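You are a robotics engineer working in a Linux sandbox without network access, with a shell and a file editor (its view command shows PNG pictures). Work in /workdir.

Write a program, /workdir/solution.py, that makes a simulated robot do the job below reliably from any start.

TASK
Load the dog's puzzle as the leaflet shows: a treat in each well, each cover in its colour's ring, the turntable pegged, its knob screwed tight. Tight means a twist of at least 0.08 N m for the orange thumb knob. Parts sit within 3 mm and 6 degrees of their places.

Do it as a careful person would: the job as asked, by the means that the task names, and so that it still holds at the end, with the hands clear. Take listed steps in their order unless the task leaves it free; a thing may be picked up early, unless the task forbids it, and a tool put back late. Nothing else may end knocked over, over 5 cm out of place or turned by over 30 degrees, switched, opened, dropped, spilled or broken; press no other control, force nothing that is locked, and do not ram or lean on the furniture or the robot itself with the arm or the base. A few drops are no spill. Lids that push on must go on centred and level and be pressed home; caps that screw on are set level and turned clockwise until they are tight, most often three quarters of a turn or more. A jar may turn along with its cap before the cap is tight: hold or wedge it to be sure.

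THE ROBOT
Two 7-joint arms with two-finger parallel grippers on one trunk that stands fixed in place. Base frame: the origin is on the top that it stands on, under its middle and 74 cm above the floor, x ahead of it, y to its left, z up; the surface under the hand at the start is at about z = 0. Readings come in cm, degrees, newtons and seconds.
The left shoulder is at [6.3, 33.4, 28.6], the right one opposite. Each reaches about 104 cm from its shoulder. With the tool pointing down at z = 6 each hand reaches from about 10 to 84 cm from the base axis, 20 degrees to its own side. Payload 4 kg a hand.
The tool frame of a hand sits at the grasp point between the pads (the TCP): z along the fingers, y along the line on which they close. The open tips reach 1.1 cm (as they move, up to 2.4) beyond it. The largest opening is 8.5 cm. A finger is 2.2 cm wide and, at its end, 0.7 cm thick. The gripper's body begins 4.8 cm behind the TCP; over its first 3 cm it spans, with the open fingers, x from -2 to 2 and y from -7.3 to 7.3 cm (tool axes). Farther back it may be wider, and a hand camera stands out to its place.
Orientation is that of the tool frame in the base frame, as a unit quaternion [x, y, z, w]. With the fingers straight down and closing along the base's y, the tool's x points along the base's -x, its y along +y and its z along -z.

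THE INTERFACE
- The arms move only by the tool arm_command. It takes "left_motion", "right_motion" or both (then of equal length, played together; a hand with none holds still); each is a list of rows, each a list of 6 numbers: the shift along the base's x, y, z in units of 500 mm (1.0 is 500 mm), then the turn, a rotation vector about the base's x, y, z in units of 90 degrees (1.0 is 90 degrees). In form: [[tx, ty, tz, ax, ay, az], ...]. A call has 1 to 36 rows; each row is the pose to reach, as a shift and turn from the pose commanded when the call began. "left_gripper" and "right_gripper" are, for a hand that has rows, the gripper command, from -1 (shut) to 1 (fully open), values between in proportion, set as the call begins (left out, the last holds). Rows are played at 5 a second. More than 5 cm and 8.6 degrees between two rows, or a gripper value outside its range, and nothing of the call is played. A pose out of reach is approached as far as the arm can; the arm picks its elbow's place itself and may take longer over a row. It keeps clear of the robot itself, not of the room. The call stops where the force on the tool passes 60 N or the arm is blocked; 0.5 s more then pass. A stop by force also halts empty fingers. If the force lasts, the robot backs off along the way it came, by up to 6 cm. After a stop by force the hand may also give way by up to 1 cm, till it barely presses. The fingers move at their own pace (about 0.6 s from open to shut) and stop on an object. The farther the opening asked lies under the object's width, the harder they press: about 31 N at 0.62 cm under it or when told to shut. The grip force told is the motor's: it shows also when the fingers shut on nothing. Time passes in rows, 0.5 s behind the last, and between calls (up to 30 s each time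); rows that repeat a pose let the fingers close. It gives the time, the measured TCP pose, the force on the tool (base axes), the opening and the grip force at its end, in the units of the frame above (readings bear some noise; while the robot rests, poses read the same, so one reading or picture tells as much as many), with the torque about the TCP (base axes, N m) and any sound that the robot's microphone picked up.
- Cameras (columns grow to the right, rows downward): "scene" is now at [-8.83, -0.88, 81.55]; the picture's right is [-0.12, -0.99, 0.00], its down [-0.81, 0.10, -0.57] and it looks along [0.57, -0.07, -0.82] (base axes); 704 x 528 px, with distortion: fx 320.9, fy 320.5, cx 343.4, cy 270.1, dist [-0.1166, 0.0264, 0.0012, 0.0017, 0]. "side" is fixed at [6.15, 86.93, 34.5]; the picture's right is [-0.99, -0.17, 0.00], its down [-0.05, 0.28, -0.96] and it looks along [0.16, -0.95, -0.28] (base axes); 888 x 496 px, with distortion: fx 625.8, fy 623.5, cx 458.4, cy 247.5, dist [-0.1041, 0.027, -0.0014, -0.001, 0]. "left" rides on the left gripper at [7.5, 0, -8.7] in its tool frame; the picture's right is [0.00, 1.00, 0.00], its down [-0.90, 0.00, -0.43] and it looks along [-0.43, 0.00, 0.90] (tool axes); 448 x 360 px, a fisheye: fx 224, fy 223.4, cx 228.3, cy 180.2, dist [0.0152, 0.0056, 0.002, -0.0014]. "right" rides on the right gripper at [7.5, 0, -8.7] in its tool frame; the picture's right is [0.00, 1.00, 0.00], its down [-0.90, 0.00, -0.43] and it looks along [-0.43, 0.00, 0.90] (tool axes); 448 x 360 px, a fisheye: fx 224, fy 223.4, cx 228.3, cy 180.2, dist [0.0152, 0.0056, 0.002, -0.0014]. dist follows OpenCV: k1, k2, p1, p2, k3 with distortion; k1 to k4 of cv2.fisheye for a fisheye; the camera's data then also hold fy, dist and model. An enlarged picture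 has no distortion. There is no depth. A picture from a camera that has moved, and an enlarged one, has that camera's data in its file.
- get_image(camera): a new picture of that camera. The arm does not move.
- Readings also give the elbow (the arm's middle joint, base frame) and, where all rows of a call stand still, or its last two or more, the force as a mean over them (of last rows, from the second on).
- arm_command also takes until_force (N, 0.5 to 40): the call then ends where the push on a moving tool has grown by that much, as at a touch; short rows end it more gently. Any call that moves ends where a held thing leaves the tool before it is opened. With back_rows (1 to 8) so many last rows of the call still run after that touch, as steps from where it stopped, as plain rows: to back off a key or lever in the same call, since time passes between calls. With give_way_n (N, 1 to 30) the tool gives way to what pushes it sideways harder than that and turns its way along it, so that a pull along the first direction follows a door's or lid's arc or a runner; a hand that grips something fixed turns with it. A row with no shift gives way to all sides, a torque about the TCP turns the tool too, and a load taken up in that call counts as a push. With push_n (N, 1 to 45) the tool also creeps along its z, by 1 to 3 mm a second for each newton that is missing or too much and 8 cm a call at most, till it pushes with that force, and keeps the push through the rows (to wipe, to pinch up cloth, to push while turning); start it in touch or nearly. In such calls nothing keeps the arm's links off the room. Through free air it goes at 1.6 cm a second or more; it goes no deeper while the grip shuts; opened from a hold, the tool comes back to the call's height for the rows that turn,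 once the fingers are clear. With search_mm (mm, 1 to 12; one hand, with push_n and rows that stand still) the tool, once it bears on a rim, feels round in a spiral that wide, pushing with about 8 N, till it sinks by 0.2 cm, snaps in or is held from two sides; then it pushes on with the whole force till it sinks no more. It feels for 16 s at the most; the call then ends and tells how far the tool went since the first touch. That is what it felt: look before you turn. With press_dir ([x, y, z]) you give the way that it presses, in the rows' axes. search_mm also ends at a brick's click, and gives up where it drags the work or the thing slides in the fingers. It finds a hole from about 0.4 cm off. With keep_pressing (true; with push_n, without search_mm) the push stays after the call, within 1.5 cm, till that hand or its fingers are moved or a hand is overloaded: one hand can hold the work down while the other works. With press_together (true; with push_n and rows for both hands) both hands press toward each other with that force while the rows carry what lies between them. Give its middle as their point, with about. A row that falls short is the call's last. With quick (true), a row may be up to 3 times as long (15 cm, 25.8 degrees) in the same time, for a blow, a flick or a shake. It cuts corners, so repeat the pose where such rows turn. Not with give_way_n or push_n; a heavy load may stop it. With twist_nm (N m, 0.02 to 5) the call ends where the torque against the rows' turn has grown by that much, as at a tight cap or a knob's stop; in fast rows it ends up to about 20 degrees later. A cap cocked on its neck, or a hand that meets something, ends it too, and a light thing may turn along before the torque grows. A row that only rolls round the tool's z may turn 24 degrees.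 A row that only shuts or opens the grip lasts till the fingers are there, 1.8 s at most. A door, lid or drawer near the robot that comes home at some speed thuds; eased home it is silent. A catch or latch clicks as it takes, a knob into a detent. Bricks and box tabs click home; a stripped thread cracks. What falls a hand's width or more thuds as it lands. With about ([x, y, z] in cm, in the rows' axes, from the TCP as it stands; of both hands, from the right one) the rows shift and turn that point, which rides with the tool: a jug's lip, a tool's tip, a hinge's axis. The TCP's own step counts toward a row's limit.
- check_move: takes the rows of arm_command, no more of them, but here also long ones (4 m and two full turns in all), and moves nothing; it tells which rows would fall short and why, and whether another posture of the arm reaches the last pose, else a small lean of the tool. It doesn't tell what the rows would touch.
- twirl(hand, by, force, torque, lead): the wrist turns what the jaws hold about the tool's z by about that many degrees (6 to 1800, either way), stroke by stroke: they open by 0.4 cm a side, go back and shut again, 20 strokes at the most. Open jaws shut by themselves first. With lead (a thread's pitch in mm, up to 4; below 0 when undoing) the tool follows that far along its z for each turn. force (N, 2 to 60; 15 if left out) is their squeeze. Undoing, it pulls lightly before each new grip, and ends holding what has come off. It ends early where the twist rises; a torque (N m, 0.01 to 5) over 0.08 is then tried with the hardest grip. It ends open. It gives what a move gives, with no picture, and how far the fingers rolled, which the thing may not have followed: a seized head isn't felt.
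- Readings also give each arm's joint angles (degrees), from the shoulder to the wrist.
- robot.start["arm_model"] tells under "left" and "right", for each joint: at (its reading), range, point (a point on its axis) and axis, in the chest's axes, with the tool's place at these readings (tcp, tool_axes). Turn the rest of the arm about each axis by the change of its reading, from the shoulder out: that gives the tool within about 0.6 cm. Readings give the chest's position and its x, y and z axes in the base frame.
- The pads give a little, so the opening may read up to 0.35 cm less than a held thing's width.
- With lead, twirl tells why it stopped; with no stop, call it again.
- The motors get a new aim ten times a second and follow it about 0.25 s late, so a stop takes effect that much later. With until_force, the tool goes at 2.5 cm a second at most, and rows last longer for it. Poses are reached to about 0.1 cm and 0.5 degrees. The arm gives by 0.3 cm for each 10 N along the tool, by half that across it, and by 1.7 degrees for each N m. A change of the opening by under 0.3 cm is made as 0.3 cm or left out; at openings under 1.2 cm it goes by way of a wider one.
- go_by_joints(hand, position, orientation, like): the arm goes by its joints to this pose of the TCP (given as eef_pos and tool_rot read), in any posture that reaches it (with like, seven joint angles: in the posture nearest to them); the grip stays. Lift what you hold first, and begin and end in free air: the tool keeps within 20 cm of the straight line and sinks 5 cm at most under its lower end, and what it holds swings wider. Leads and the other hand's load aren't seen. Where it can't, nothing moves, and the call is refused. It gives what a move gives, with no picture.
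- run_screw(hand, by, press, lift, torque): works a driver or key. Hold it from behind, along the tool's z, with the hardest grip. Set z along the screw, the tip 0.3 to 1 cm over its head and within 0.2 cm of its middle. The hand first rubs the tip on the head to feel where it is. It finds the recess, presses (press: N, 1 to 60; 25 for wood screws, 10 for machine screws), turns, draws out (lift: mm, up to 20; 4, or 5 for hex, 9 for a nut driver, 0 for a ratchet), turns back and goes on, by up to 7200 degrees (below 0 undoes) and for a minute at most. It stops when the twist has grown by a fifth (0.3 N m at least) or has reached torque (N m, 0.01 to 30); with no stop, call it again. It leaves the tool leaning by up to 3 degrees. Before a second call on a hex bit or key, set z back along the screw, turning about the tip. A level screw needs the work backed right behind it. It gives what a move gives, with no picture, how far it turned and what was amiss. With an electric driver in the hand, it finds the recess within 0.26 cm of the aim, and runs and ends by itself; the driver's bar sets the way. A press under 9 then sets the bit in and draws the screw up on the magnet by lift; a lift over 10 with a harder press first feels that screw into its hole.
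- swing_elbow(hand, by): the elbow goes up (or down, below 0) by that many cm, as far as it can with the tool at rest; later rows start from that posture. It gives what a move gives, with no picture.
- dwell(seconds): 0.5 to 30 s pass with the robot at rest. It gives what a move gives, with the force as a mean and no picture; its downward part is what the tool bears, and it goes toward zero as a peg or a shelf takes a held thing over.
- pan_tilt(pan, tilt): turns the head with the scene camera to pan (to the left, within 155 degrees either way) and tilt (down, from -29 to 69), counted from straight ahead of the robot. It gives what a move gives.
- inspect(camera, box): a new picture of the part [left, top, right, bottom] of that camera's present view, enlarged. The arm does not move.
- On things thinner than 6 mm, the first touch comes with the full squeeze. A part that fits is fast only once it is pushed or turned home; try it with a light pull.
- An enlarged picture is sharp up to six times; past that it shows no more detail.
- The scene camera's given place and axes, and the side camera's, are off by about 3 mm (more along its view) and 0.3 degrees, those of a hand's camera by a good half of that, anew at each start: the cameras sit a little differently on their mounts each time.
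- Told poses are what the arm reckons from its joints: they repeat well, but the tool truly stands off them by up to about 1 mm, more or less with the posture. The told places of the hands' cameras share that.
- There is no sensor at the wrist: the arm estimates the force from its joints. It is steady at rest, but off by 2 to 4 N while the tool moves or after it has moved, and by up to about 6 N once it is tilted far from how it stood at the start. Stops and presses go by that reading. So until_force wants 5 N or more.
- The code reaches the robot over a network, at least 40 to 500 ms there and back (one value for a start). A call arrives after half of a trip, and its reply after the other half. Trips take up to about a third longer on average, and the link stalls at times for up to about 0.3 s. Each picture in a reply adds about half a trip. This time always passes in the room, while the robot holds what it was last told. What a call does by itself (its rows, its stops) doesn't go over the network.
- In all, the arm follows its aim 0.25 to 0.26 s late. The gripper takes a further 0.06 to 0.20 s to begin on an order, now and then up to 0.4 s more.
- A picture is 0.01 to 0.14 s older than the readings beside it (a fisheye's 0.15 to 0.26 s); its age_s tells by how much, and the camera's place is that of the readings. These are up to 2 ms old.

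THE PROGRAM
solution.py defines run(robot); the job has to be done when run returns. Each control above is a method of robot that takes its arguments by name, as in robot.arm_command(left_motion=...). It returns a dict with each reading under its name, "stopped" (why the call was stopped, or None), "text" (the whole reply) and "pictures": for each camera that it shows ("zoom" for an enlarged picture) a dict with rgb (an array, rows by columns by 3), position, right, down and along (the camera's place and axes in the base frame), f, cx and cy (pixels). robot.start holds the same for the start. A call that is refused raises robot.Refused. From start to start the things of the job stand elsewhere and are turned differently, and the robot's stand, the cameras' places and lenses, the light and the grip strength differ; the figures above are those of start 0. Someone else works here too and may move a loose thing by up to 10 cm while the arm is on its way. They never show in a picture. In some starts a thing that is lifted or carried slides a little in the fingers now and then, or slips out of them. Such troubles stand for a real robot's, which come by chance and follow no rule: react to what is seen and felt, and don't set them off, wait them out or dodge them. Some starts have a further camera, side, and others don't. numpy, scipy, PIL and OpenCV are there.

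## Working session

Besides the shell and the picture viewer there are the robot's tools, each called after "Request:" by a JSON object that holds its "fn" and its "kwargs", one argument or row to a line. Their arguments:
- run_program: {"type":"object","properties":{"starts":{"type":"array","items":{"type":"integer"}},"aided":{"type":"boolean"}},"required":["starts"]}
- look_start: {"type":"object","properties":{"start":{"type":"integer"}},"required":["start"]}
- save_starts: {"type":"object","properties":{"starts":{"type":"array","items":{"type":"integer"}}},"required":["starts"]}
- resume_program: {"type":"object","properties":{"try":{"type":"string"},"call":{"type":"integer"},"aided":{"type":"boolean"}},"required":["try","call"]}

Start 0 reads:
time: 0.0
left_eef_pos: [53.78, -7.98, 29.24]
left_tool_rot: [-0.001, 1.0, 0.0, 0.0]
left_wrist_force: [0.0, 0.0, 0.0]
left_wrist_torque: [0.0, 0.0, 0.0]
left_gripper_width: 8.51
left_gripper_force: 0.0
left_joint angles: [36.3, 49.9, -15.9, 33.2, 12.2, 97.8, 135.0]
left_elbow: [32.22, 14.51, 55.8]
right_eef_pos: [42.03, -44.63, 31.79]
right_tool_rot: [0.0, 1.0, 0.0, 0.0]
right_wrist_force: [0.0, 0.0, 0.0]
right_wrist_torque: [0.0, 0.0, 0.0]
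right_gripper_width: 8.51
right_gripper_force: 0.1
right_joint angles: [23.0, 12.4, 51.3, 94.7, -9.9, 77.6, -150.2]
right_elbow: [15.09, -30.01, 69.6]
chest position: [0.01, 0.01, 28.58]
chest axes: [[1.0, 0.0004, 0.0], [-0.0004, 1.0, 0.0], [0.0, 0.0, 1.0]]
head pan, tilt: [-7.0, 55.0]
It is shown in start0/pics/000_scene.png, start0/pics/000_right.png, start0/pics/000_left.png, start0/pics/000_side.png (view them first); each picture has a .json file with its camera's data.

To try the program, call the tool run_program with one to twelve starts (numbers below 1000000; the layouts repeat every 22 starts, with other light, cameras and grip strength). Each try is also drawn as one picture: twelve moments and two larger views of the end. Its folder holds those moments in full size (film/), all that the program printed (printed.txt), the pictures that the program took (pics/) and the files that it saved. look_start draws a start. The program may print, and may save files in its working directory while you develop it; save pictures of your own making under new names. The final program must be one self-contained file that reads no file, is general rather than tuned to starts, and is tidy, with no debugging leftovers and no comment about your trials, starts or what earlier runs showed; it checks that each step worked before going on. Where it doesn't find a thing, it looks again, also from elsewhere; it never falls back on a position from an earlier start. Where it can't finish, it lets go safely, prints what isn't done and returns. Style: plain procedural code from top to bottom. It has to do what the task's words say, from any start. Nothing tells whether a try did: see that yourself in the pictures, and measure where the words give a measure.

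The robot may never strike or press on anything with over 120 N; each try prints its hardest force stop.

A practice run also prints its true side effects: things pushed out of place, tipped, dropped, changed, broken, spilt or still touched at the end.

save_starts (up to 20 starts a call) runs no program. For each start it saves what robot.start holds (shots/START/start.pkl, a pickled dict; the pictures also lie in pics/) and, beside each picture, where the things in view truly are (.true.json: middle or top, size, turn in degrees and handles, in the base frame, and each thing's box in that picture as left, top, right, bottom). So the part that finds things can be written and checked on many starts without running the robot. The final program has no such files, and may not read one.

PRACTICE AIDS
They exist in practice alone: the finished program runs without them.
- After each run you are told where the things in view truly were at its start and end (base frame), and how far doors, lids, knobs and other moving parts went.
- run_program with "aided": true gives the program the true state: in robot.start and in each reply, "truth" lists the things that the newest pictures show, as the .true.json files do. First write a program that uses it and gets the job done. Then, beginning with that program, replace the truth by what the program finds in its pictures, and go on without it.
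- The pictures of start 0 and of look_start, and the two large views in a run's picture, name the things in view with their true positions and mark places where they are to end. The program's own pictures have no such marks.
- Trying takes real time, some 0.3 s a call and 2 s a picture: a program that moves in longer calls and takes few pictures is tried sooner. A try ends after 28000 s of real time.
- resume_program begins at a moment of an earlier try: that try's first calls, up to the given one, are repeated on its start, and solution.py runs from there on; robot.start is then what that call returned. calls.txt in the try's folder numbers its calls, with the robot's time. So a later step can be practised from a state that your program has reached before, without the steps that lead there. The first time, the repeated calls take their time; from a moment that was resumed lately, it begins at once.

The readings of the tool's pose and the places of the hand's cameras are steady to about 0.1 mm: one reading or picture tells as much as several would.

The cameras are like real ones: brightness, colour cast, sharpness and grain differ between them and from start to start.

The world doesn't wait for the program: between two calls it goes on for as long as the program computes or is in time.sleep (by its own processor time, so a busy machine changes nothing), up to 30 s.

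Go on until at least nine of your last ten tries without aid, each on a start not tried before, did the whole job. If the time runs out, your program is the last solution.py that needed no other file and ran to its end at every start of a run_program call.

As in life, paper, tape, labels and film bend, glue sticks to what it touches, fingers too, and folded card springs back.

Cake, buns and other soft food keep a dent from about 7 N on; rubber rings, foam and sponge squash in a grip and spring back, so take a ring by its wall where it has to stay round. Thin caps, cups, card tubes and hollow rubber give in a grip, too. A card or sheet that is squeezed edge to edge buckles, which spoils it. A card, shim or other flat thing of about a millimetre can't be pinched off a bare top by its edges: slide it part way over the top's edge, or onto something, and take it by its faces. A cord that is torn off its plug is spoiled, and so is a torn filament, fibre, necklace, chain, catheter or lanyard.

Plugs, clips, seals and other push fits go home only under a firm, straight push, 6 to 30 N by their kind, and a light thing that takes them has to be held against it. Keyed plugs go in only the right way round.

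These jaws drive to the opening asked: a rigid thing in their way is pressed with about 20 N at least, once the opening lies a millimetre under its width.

```bash
cd /workdir; ls -laR . | head -50; cat start0/pics/*.json; nproc; free -g; python3 -c "import cv2, scipy, numpy; print(cv2.__version__, scipy.__version__, numpy.__version__)"
```

```text
.:
total 16
drwxr-xr-x  4 agent agent 4096 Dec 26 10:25 .
drwxr-xr-x 22 root  root  4096 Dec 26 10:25 ..
drwxr-xr-x  2 agent agent 4096 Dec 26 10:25 pics
drwxr-xr-x  3 agent agent 4096 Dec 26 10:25 start0

./pics:
total 8
drwxr-xr-x 2 agent agent 4096 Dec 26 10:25 .
drwxr-xr-x 4 agent agent 4096 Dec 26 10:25 ..

./start0:
total 12
drwxr-xr-x 3 agent agent 4096 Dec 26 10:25 .
drwxr-xr-x 4 agent agent 4096 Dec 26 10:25 ..
drwxr-xr-x 2 agent agent 4096 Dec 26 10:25 pics

./start0/pics:
total 1648
drwxr-xr-x 2 agent agent   4096 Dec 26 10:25 .
drwxr-xr-x 3 agent agent   4096 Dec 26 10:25 ..
-rw-r--r-- 1 agent agent    265 Jan  1  1970 000_left.json
-rw-r--r-- 1 agent agent 254739 Jan  1  1970 000_left.png
-rw-r--r-- 1 agent agent    267 Jan  1  1970 000_right.json
-rw-r--r-- 1 agent agent 231333 Jan  1  1970 000_right.png
-rw-r--r-- 1 agent agent    272 Jan  1  1970 000_scene.json
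-rw-r--r-- 1 agent agent 559545 Jan  1  1970 000_scene.png
-rw-r--r-- 1 agent agent    271 Jan  1  1970 000_side.json
-rw-r--r-- 1 agent agent 610287 Jan  1  1970 000_side.png
{"position": [46.14, -7.92, 37.95], "right": [-0.0012, 1.0, 0.0002], "down": [0.903, 0.0009, 0.4297], "along": [0.4297, 0.0007, -0.903], "f": 224.0, "cx": 228.3, "cy": 180.2, "fy": 223.4, "dist": [0.0152, 0.0056, 0.002, -0.0014], "model": "fisheye", "age_s": 0.186}{"position": [34.56, -44.7, 40.58], "right": [0.0001, 1.0, 0.0009], "down": [0.9029, -0.0004, 0.4299], "along": [0.4299, 0.0008, -0.9029], "f": 224.0, "cx": 228.3, "cy": 180.2, "fy": 223.4, "dist": [0.0152, 0.0056, 0.002, -0.0014], "model": "fisheye", "age_s": 0.182}{"position": [-8.83, -0.88, 81.55], "right": [-0.1215, -0.9926, 0.0], "down": [-0.8126, 0.0995, -0.5742], "along": [0.57, -0.0698, -0.8187], "f": 320.9, "cx": 343.4, "cy": 270.1, "fy": 320.5, "dist": [-0.1166, 0.0264, 0.0012, 0.0017, 0], "model": "radial", "age_s": 0.051}{"position": [6.15, 86.93, 34.5], "right": [-0.9858, -0.1677, 0.0], "down": [-0.0469, 0.2756, -0.9601], "along": [0.161, -0.9465, -0.2795], "f": 625.8, "cx": 458.4, "cy": 247.5, "fy": 623.5, "dist": [-0.1041, 0.027, -0.0014, -0.001, 0], "model": "radial", "age_s": 0.028}2
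               total        used        free      shared  buff/cache   available
Mem:               3           0           3           0           0           3
Swap:              0           0           0
4.12.0 1.16.1 2.3.5
```

View /workdir/start0/pics/000_scene.png

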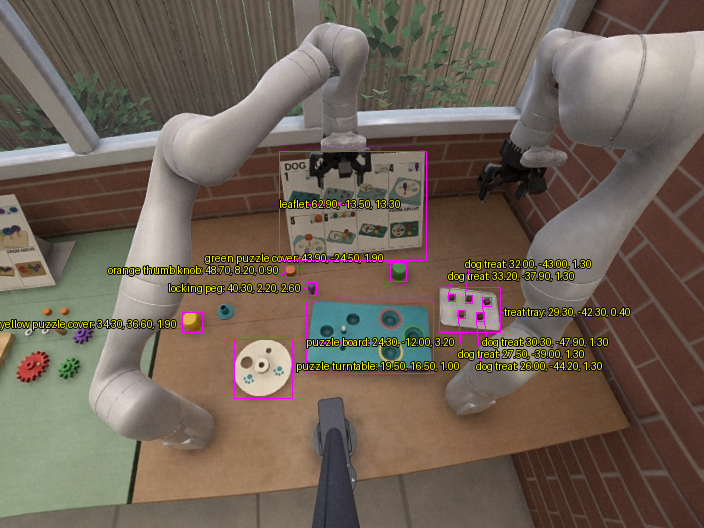

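View /workdir/start0/pics/000_right.png

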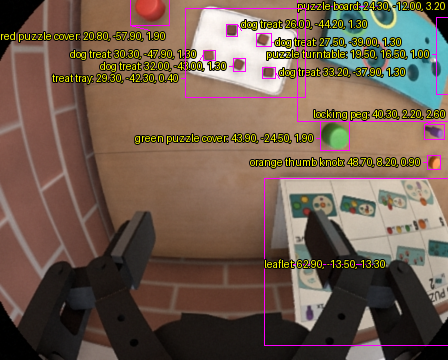

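View /workdir/start0/pics/000_left.png

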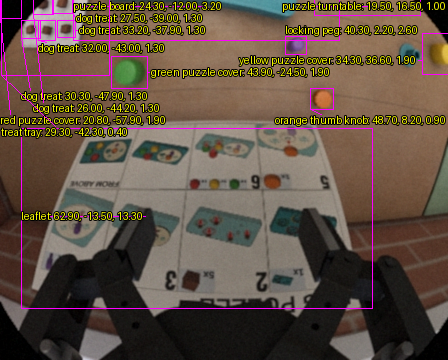

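View /workdir/start0/pics/000_side.png

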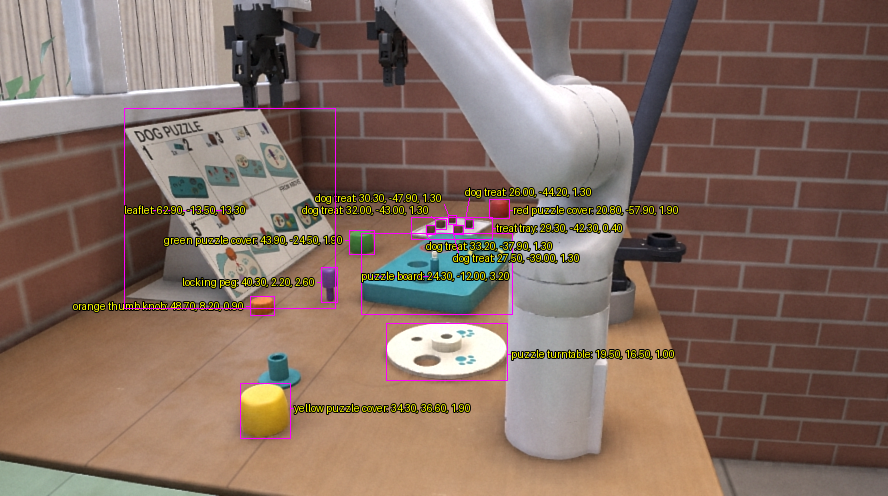

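Request:
{"fn": "save_starts", "kwargs": {
  "starts": [0,1,2,3,4,5,6,7,8,9,10,11]
}}

```text
shots/0: start.pkl, pics/000_scene.true.json, pics/000_right.true.json, pics/000_left.true.json, pics/000_side.true.json
shots/1: start.pkl, pics/000_scene.true.json, pics/000_right.true.json, pics/000_left.true.json, pics/000_side.true.json
shots/2: start.pkl, pics/000_scene.true.json, pics/000_right.true.json, pics/000_left.true.json, pics/000_side.true.json
shots/3: start.pkl, pics/000_scene.true.json, pics/000_right.true.json, pics/000_left.true.json, pics/000_side.true.json
shots/4: start.pkl, pics/000_scene.true.json, pics/000_right.true.json, pics/000_left.true.json, pics/000_side.true.json
shots/5: start.pkl, pics/000_scene.true.json, pics/000_right.true.json, pics/000_left.true.json, pics/000_side.true.json
shots/6: start.pkl, pics/000_scene.true.json, pics/000_right.true.json, pics/000_left.true.json, pics/000_side.true.json
shots/7: start.pkl, pics/000_scene.true.json, pics/000_right.true.json, pics/000_left.true.json, pics/000_side.true.json
shots/8: start.pkl, pics/000_scene.true.json, pics/000_right.true.json, pics/000_left.true.json, pics/000_side.true.json
shots/9: start.pkl, pics/000_scene.true.json, pics/000_right.true.json, pics/000_left.true.json, pics/000_side.true.json
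shots/10: start.pkl, pics/000_scene.true.json, pics/000_right.true.json, pics/000_left.true.json, pics/000_side.true.json
shots/11: start.pkl, pics/000_scene.true.json, pics/000_right.true.json, pics/000_left.true.json, pics/000_side.true.json
```

Request:
{"fn": "save_starts", "kwargs": {
  "starts": [12,13,14,15,16,17,18,19,20,21]
}}

```text
shots/12: start.pkl, pics/000_scene.true.json, pics/000_right.true.json, pics/000_left.true.json, pics/000_side.true.json
shots/13: start.pkl, pics/000_scene.true.json, pics/000_right.true.json, pics/000_left.true.json, pics/000_side.true.json
shots/14: start.pkl, pics/000_scene.true.json, pics/000_right.true.json, pics/000_left.true.json, pics/000_side.true.json
shots/15: start.pkl, pics/000_scene.true.json, pics/000_right.true.json, pics/000_left.true.json, pics/000_side.true.json
shots/16: start.pkl, pics/000_scene.true.json, pics/000_right.true.json, pics/000_left.true.json, pics/000_side.true.json
shots/17: start.pkl, pics/000_scene.true.json, pics/000_right.true.json, pics/000_left.true.json, pics/000_side.true.json
shots/18: start.pkl, pics/000_scene.true.json, pics/000_right.true.json, pics/000_left.true.json, pics/000_side.true.json
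shots/19: start.pkl, pics/000_scene.true.json, pics/000_right.true.json, pics/000_left.true.json, pics/000_side.true.json
shots/20: start.pkl, pics/000_scene.true.json, pics/000_right.true.json, pics/000_left.true.json, pics/000_side.true.json
shots/21: start.pkl, pics/000_scene.true.json, pics/000_right.true.json, pics/000_left.true.json, pics/000_side.true.json
```

```bash
cd /workdir; ls -R shots/0; cat shots/0/pics/000_scene.true.json; echo; python3 -c "
import pickle
d=pickle.load(open('shots/0/start.pkl','rb'))
for k,v in d.items():
    if k=='pictures':
        for c,p in v.items(): print(c,{a:(b if a!='rgb' else b.shape) for a,b in p.items()})
    else: print(k,repr(v))
"
```

```text
shots/0:
pics
start.pkl

shots/0/pics:
000_left.json
000_left.png
000_left.true.json
000_right.json
000_right.png
000_right.true.json
000_scene.json
000_scene.png
000_scene.true.json
000_side.json
000_side.png
000_side.true.json
{"time_s": 0.0, "things": [{"name": "puzzle board", "centre": [24.3, -12.0, 3.2], "size": [31.6, 17.6, 6.4], "yaw": -101.0, "tilt": 0, "foot_top_z": [0.0, 6.5], "box": [306, 301, 433, 373]}, {"name": "dog treat", "centre": [33.2, -37.9, 1.3], "size": [1.7, 1.7, 1.7], "yaw": -97.0, "tilt": 0, "foot_top_z": [0.4, 2.1], "box": [448, 294, 455, 301]}, {"name": "dog treat", "centre": [32.0, -43.0, 1.3], "size": [1.7, 1.7, 1.7], "yaw": -117.0, "tilt": 0, "foot_top_z": [0.4, 2.1], "box": [465, 295, 472, 303]}, {"name": "dog treat", "centre": [30.3, -47.9, 1.3], "size": [1.7, 1.7, 1.7], "yaw": -85.0, "tilt": 0, "foot_top_z": [0.4, 2.1], "box": [482, 297, 491, 306]}, {"name": "dog treat", "centre": [27.5, -39.0, 1.3], "size": [1.7, 1.7, 1.7], "yaw": -110.0, "tilt": 0, "foot_top_z": [0.4, 2.1], "box": [458, 310, 465, 318]}, {"name": "dog treat", "centre": [26.0, -44.2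, 1.3], "size": [1.7, 1.7, 1.7], "yaw": -91.0, "tilt": 0, "foot_top_z": [0.4, 2.1], "box": [476, 312, 484, 321]}, {"name": "red puzzle cover", "centre": [20.8, -57.9, 1.9], "size": [4.7, 4.7, 3.7], "yaw": 139.0, "tilt": 0, "foot_top_z": [0.0, 3.7]}, {"name": "yellow puzzle cover", "centre": [34.3, 36.6, 1.9], "size": [4.7, 4.7, 3.7], "yaw": 33.0, "tilt": 0, "foot_top_z": [0.0, 3.7], "box": [182, 312, 202, 332]}, {"name": "green puzzle cover", "centre": [43.9, -24.5, 1.9], "size": [4.7, 4.7, 3.7], "yaw": 145.0, "tilt": 0, "foot_top_z": [0.0, 3.7], "box": [390, 262, 406, 281]}, {"name": "puzzle turntable", "centre": [19.5, 16.5, 1.0], "size": [14.9, 14.9, 2.0], "yaw": 69.0, "tilt": 0, "foot_top_z": [0.0, 2.1], "box": [234, 339, 292, 398]}, {"name": "locking peg", "centre": [40.3, 2.2, 2.6], "size": [2.2, 2.2, 5.2], "yaw": -101.0, "tilt": 0, "foot_top_z": [0.0, 5.2], "box": [307, 282, 316, 295]}, {"name": "orange thumb knob", "centre": [48.7, 8.2, 0.9], "size": [3.2, 3.2, 1.8], "yaw": -161.0, "tilt": 0, "foot_top_z": [0.0, 1.8], "box": [285, 265, 297, 277]}, {"name": "leaflet", "centre": [62.9, -13.5, 13.3], "size": [42.0, 19.3, 26.5], "yaw": -90.0, "tilt": 0, "foot_top_z": [0.0, 26.5], "box": [279, 151, 426, 260]}, {"name": "treat tray", "centre": [29.3, -42.3, 0.4], "size": [17.0, 12.5, 0.8], "yaw": -105.0, "tilt": 0, "foot_top_z": [0.0, 0.8], "box": [439, 287, 500, 332]}]}
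stopped None
text 'time: 0.0\nleft_eef_pos: [53.78, -7.98, 29.24]\nleft_tool_rot: [-0.001, 1.0, 0.0, 0.0]\nleft_wrist_force: [0.0, 0.0, 0.0]\nleft_wrist_torque: [0.0, 0.0, 0.0]\nleft_gripper_width: 8.51\nleft_gripper_force: 0.0\nleft_joint angles: [36.3, 49.9, -15.9, 33.2, 12.2, 97.8, 135.0]\nleft_elbow: [32.22, 14.51, 55.8]\nright_eef_pos: [42.03, -44.63, 31.79]\nright_tool_rot: [0.0, 1.0, 0.0, 0.0]\nright_wrist_force: [0.0, 0.0, 0.0]\nright_wrist_torque: [0.0, 0.0, 0.0]\nright_gripper_width: 8.51\nright_gripper_force: 0.1\nright_joint angles: [23.0, 12.4, 51.3, 94.7, -9.9, 77.6, -150.2]\nright_elbow: [15.09, -30.01, 69.6]\nchest position: [0.01, 0.01, 28.58]\nchest axes: [[1.0, 0.0004, 0.0], [-0.0004, 1.0, 0.0], [0.0, 0.0, 1.0]]\nhead pan, tilt: [-7.0, 55.0]'
time 0.0
left_eef_pos [53.78, -7.98, 29.24]
left_tool_rot [-0.001, 1.0, 0.0, 0.0]
left_wrist_force [0.0, 0.0, 0.0]
left_wrist_torque [0.0, 0.0, 0.0]
left_gripper_width 8.51
left_gripper_force 0.0
left_joint angles [36.3, 49.9, -15.9, 33.2, 12.2, 97.8, 135.0]
left_elbow [32.22, 14.51, 55.8]
right_eef_pos [42.03, -44.63, 31.79]
right_tool_rot [0.0, 1.0, 0.0, 0.0]
right_wrist_force [0.0, 0.0, 0.0]
right_wrist_torque [0.0, 0.0, 0.0]
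right_gripper_width 8.51
right_gripper_force 0.1
right_joint angles [23.0, 12.4, 51.3, 94.7, -9.9, 77.6, -150.2]
right_elbow [15.09, -30.01, 69.6]
chest position [0.01, 0.01, 28.58]
chest axes [[1.0, 0.0004, 0.0], [-0.0004, 1.0, 0.0], [0.0, 0.0, 1.0]]
head pan, tilt [-7.0, 55.0]
scene {'position': array([-8.83, -0.88, 81.55]), 'right': array([-0.1215, -0.9926,  0.    ]), 'down': array([-0.8126,  0.0995, -0.5742]), 'along': array([ 0.57  , -0.0698, -0.8187]), 'f': 320.9, 'cx': 343.4, 'cy': 270.1, 'fy': 320.5, 'dist': array([-0.1166,  0.0264,  0.0012,  0.0017,  0.    ]), 'model': 'radial', 'age_s': 0.051, 'rgb': (528, 704, 3)}
right {'position': array([ 34.56, -44.7 ,  40.58]), 'right': array([1.e-04, 1.e+00, 9.e-04]), 'down': array([ 9.029e-01, -4.000e-04,  4.299e-01]), 'along': array([ 4.299e-01,  8.000e-04, -9.029e-01]), 'f': 224.0, 'cx': 228.3, 'cy': 180.2, 'fy': 223.4, 'dist': array([ 0.0152,  0.0056,  0.002 , -0.0014]), 'model': 'fisheye', 'age_s': 0.182, 'rgb': (360, 448, 3)}
left {'position': array([46.14, -7.92, 37.95]), 'right': array([-1.2e-03,  1.0e+00,  2.0e-04]), 'down': array([9.030e-01, 9.000e-04, 4.297e-01]), 'along': array([ 4.297e-01,  7.000e-04, -9.030e-01]), 'f': 224.0, 'cx': 228.3, 'cy': 180.2, 'fy': 223.4, 'dist': array([ 0.0152,  0.0056,  0.002 , -0.0014]), 'model': 'fisheye', 'age_s': 0.186, 'rgb': (360, 448, 3)}
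side {'position': array([ 6.15, 86.93, 34.5 ]), 'right': array([-0.9858, -0.1677,  0.    ]), 'down': array([-0.0469,  0.2756, -0.9601]), 'along': array([ 0.161 , -0.9465, -0.2795]), 'f': 625.8, 'cx': 458.4, 'cy': 247.5, 'fy': 623.5, 'dist': array([-0.1041,  0.027 , -0.0014, -0.001 ,  0.    ]), 'model': 'radial', 'age_s': 0.028, 'rgb': (496, 888, 3)}
arm_model {'left': {'at': [36.27, 49.94, -15.92, 33.18, 12.22, 97.79, 134.98], 'range': [[-175.0, 175.0], [-126.0, 126.0], [-175.0, 175.0], [2.0, 145.0], [-175.0, 175.0], [-117.0, 117.0], [-175.0, 175.0]], 'point': [[6.0, 33.0, -12.83], [6.32, 33.43, 0.0], [19.68, 24.42, 13.54], [32.21, 14.47, 27.22], [46.36, -0.55, 30.19], [53.77, -7.98, 31.63], [53.76, -8.0, 14.88]], 'axis': [[0.0, 0.0, -1.0], [0.5915, 0.8063, 0.0], [0.6171, -0.4527, 0.6436], [0.7112, 0.6709, -0.2099], [0.7008, -0.7003, 0.136], [0.7069, 0.7073, -0.0001], [0.0001, -0.0003, -1.0]], 'slides': [False, False, False, False, False, False, False], 'tcp': [53.76, -8.01, 0.68], 'tool_axes': [[-1.0, -0.0007, -0.0001], [-0.0007, 1.0, -0.0003], [0.0001, -0.0003, -1.0]]}, 'right': {'at': [22.97, 12.38, 51.3, 94.71, -9.88, 77.63, -150.21], 'range': [[-175.0, 175.0], [-126.0, 126.0], [-175.0, 175.0], [2.0, 145.0], [-175.0, 175.0], [-117.0, 117.0], [-175.0, 175.0]], 'point': [[6.0, -33.0, -12.83], [6.21, -33.49, 0.0], [10.61, -32.32, 20.55], [15.06, -30.01, 40.99], [33.02, -39.57, 36.43], [42.0, -44.7, 34.17], [42.02, -44.68, 17.42]], 'axis': [[0.0, 0.0, 1.0], [-0.3902, 0.9207, 0.0], [-0.1974, -0.0836, -0.9768], [0.4579, 0.8731, -0.1673], [-0.8477, 0.4855, 0.2138], [0.4971, 0.8677, 0.0003], [-0.0005, 0.0, 1.0]], 'slides': [False, False, False, False, False, False, False], 'tcp': [42.03, -44.68, 3.22], 'tool_axes': [[-1.0, 0.0002, -0.0005], [0.0002, 1.0, 0.0], [0.0005, 0.0,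 -1.0]]}}
```

```bash
cd /workdir; cat > /tmp/mont.py <<'E'
import cv2, numpy as np, sys
ims=[cv2.imread(f'shots/{i}/pics/000_scene.png') for i in range(22)]
for k in range(0,22,6):
    g=ims[k:k+6]
    while len(g)<6: g.append(np.zeros_like(ims[0]))
    g=[cv2.resize(x,(704,528)) for x in g]
    cv2.imwrite(f'/tmp/m{k//6}.png',np.vstack([np.hstack(g[:3]),np.hstack(g[3:])]))
print([x.shape for x in ims])
E
python3 /tmp/mont.py
python3 - <<'E'
import json,glob,pickle
for i in range(22):
    d=json.load(open(f'/workdir/shots/{i}/pics/000_scene.true.json'))
    s=pickle.load(open(f'/workdir/shots/{i}/start.pkl','rb'))
    print(i, 'L',s['left_eef_pos'],'R',s['right_eef_pos'],s['head pan, tilt'], list(s['pictures']), s['pictures']['scene']['position'])
    print('   ', '; '.join(f"{t['name'].replace('puzzle ','')[:7]} {t['centre'][0]:.0f},{t['centre'][1]:.0f},{t['yaw']:.0f}" for t in d['things'] if t['name']!='dog treat'), sum(t['name']=='dog treat' for t in d['things']))
E
```

```text
[(528, 704, 3), (528, 704, 3), (528, 704, 3), (528, 704, 3), (528, 704, 3), (528, 704, 3), (528, 704, 3), (528, 704, 3), (528, 704, 3), (528, 704, 3), (528, 704, 3), (528, 704, 3), (528, 704, 3), (528, 704, 3), (528, 704, 3), (528, 704, 3), (528, 704, 3), (528, 704, 3), (528, 704, 3), (528, 704, 3), (528, 704, 3), (528, 704, 3)]
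0 L [53.78, -7.98, 29.24] R [42.03, -44.63, 31.79] [-7.0, 55.0] ['scene', 'right', 'left', 'side'] [-8.83 -0.88 81.55]
    board 24,-12,-101; red cov 21,-58,139; yellow  34,37,33; green c 44,-24,145; turntab 20,16,69; locking 40,2,-101; orange  49,8,-161; leaflet 63,-14,-90; treat t 29,-42,-105 5
1 L [47.04, 62.1, 25.82] R [37.52, 2.26, 35.76] [20.9, 60.4] ['scene', 'right', 'left', 'side'] [-9.81  2.36 80.9 ]
    board 24,20,97; red cov 28,-24,-2; yellow  49,46,82; green c 27,-30,90; turntab 18,54,117; locking 41,51,-88; orange  46,39,-16; peg sta 37,58,-90; leaflet 52,4,-74; treat t 19,-9,-66 5
2 L [43.86, 32.08, 33.54] R [45.54, -6.24, 27.93] [13.9, 64.1] ['scene', 'right', 'left', 'side'] [-9.99  1.48 80.48]
    board 26,15,-93; red cov 35,-18,6; yellow  46,11,-169; green c 48,-1,86; turntab 35,44,-43; locking 49,45,-122; orange  48,22,-174; leaflet 63,18,-86; treat t 21,-14,-125; peg sta 37,58,-90 5
3 L [44.85, 10.11, 25.38] R [48.9, -35.14, 30.43] [1.0, 65.6] ['scene', 'right', 'left', 'side'] [-10.01   0.1   80.32]
    board 26,-1,-97; red cov 8,-22,-68; yellow  46,-7,44; green c 46,-25,-53; turntab 21,37,171; locking 34,22,39; orange  44,8,50; leaflet 63,-2,-91; treat t 28,-30,-84; peg sta 37,38,-90 5
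4 L [44.89, 9.84, 29.09] R [38.95, -24.45, 32.41] [-5.0, 68.8] ['scene', 'right', 'left', 'side'] [-10.43  -0.48  80.  ]
    board 31,2,6; red cov 46,-25,43; yellow  46,24,-65; green c 48,-36,4; turntab 29,28,-108; locking 34,42,-67; orange  48,36,-58; leaflet 63,7,-89; treat t 23,-24,-100 5
5 L [41.79, 19.12, 34.58] R [43.54, -14.7, 25.45] [9.9, 61.5] ['scene', 'right', 'left', 'side'] [-9.6   1.11 80.77]
    board 26,9,111; red cov 43,-28,153; yellow  42,32,-175; green c 46,-2,-150; turntab 21,37,-93; locking 54,32,168; orange  44,6,5; leaflet 62,5,-92; treat t 26,-23,-72; peg sta 37,48,-90 5
6 L [37.62, -0.1, 24.95] R [42.94, -45.62, 26.42] [-10.5, 66.2] ['scene', 'right', 'left', 'side'] [-10.18  -1.08  80.25]
    board 28,-15,-85; red cov 39,-58,133; yellow  51,19,-174; green c 46,-33,138; turntab 15,16,-117; locking 47,-11,4; orange  46,34,139; leaflet 63,-14,-90; treat t 23,-46,-116; peg sta 37,28,-90 5
7 L [43.12, 15.99, 26.72] R [41.76, -19.25, 33.85] [7.5, 61.9] ['scene', 'right', 'left', 'side'] [-9.61  0.84 80.72]
    board 25,6,-153; red cov 41,-13,-79; yellow  42,30,35; green c 49,-8,-82; turntab 28,31,-173; locking 63,38,37; orange  30,44,107; leaflet 64,5,-92; treat t 24,-21,-91; peg sta 37,48,-90 5
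8 L [42.18, 18.26, 28.26] R [46.4, -28.32, 31.6] [6.8, 60.3] ['scene', 'right', 'left', 'side'] [-9.42  0.78 80.9 ]
    board 19,3,-107; red cov 47,-22,131; yellow  42,-4,23; green c 43,-12,58; turntab 22,36,150; locking 55,31,-100; orange  50,28,-39; leaflet 64,1,-90; peg sta 37,42,-90; treat t 25,-27,-73 5
9 L [57.32, -6.47, 26.62] R [44.62, -56.07, 34.62] [-2.8, 64.4] ['scene', 'right', 'left', 'side'] [-9.86 -0.31 80.44]
    board 20,-6,-89; red cov 38,-40,-159; yellow  41,-6,-149; green c 37,-19,-158; turntab 25,23,82; locking 18,41,61; orange  37,23,3; leaflet 58,-5,-85 5
10 L [53.83, -7.29, 30.19] R [39.59, -41.71, 31.32] [-2.8, 63.1] ['scene', 'right', 'left', 'side'] [-9.7  -0.32 80.59]
    board 27,-10,-102; red cov 16,-40,29; yellow  45,-10,118; green c 51,-31,-160; turntab 20,18,-87; locking 44,34,126; orange  41,15,-172; leaflet 65,-6,-90; treat t 28,-42,-87 5
11 L [45.25, 29.97, 32.24] R [37.48, -3.13, 28.25] [22.2, 62.0] ['scene', 'right', 'left', 'side'] [-10.05   2.43  80.71]
    board 33,10,173; red cov 49,-14,-99; yellow  20,27,27; green c 46,-25,-152; turntab 22,51,134; locking 39,46,81; orange  56,48,-115; leaflet 61,19,-90; treat t 28,-11,-84; peg sta 37,58,-90 5
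12 L [54.25, 3.64, 32.85] R [52.13, -43.08, 28.75] [-2.7, 63.0] ['scene', 'right', 'left', 'side'] [-9.69 -0.3  80.6 ]
    board 30,-2,167; red cov 38,-32,68; yellow  53,30,113; green c 40,-19,16; turntab 21,20,85; locking 55,42,-98; orange  40,30,90; leaflet 64,-2,-88; treat t 25,-34,-103 5
13 L [54.3, -2.42, 30.68] R [47.51, -60.07, 24.82] [-7.0, 68.8] ['scene', 'right', 'left', 'side'] [-10.45  -0.68  80.  ]
    board 28,-16,-88; red cov 43,-39,-103; yellow  54,18,-48; turntab 17,13,-93; locking 36,5,16; orange  44,-1,-149; leaflet 61,-14,-86; treat t 27,-45,-93 5
14 L [54.15, -4.53, 31.42] R [42.64, -53.88, 25.32] [-1.8, 64.3] ['scene', 'right', 'left', 'side'] [-9.85 -0.2  80.46]
    board 26,-14,-78; red cov 49,-44,140; yellow  42,12,-104; green c 43,-16,-55; turntab 19,15,168; locking 40,22,165; orange  42,-3,1; leaflet 63,-8,-87; treat t 26,-43,-95 5
15 L [54.24, 3.65, 28.27] R [43.87, -44.8, 35.12] [9.4, 65.3] ['scene', 'right', 'left', 'side'] [-10.05   0.99  80.35]
    board 27,-8,9; red cov 36,-26,80; yellow  36,10,-2; green c 48,-25,108; turntab 23,19,-173; locking 52,35,77; orange  48,43,-3; leaflet 58,3,-87; treat t 23,-32,-105 5
16 L [47.42, 26.52, 29.17] R [44.92, -9.81, 25.6] [9.6, 63.1] ['scene', 'right', 'left', 'side'] [-9.79  1.04 80.58]
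    board 29,5,-91; red cov 46,3,147; yellow  41,31,42; green c 10,1,-18; turntab 23,33,-172; locking 20,47,-73; orange  47,18,159; leaflet 62,8,-88; treat t 29,-24,-120; peg sta 37,48,-90 5
17 L [43.37, 15.34, 30.31] R [47.78, -25.9, 32.15] [20.2, 68.2] ['scene', 'right', 'left', 'side'] [-10.68   1.95  80.05]
    board 21,5,96; red cov 39,-21,154; yellow  48,53,15; green c 43,6,161; turntab 22,37,2; locking 56,44,51; orange  38,36,-144; leaflet 63,4,-86; treat t 21,-23,-97; peg sta 37,48,-90 5
18 L [42.84, 33.45, 31.93] R [36.47, -9.14, 33.68] [21.6, 68.8] ['scene', 'right', 'left', 'side'] [-10.8    2.06  80.  ]
    board 25,14,-178; red cov 52,-19,68; yellow  38,33,-34; green c 38,-2,-2; turntab 22,43,87; locking 17,29,-80; orange  48,57,95; treat t 28,-16,-74; peg sta 37,52,-90; leaflet 64,9,-87 5
19 L [48.83, 23.67, 25.8] R [48.61, -24.41, 27.97] [6.5, 68.8] ['scene', 'right', 'left', 'side'] [-10.44   0.63  80.  ]
    board 30,11,12; red cov 39,-34,84; yellow  51,30,-39; green c 44,-8,162; turntab 23,34,180; locking 19,49,-178; orange  48,40,38; leaflet 60,-2,-90; peg sta 37,48,-90; treat t 23,-15,-72 5
20 L [43.13, 15.87, 26.77] R [43.92, -13.71, 27.67] [6.2, 62.2] ['scene', 'right', 'left', 'side'] [-9.63  0.69 80.68]
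    board 27,7,65; red cov 54,-20,159; yellow  47,27,53; green c 44,-32,150; turntab 33,36,95; locking 52,43,-113; orange  47,6,-31; leaflet 63,6,-90; treat t 21,-24,-79; peg sta 37,48,-90 5
21 L [53.67, -8.68, 27.57] R [36.71, -53.14, 35.56] [-5.7, 63.0] ['scene', 'right', 'left', 'side'] [-9.72 -0.62 80.6 ]
    board 30,-22,-2; red cov 41,-38,-7; yellow  12,-4,-146; green c 51,-45,11; turntab 17,18,-89; locking 52,20,125; orange  41,12,-8; leaflet 63,-6,-92; treat t 30,-45,-80 5
```

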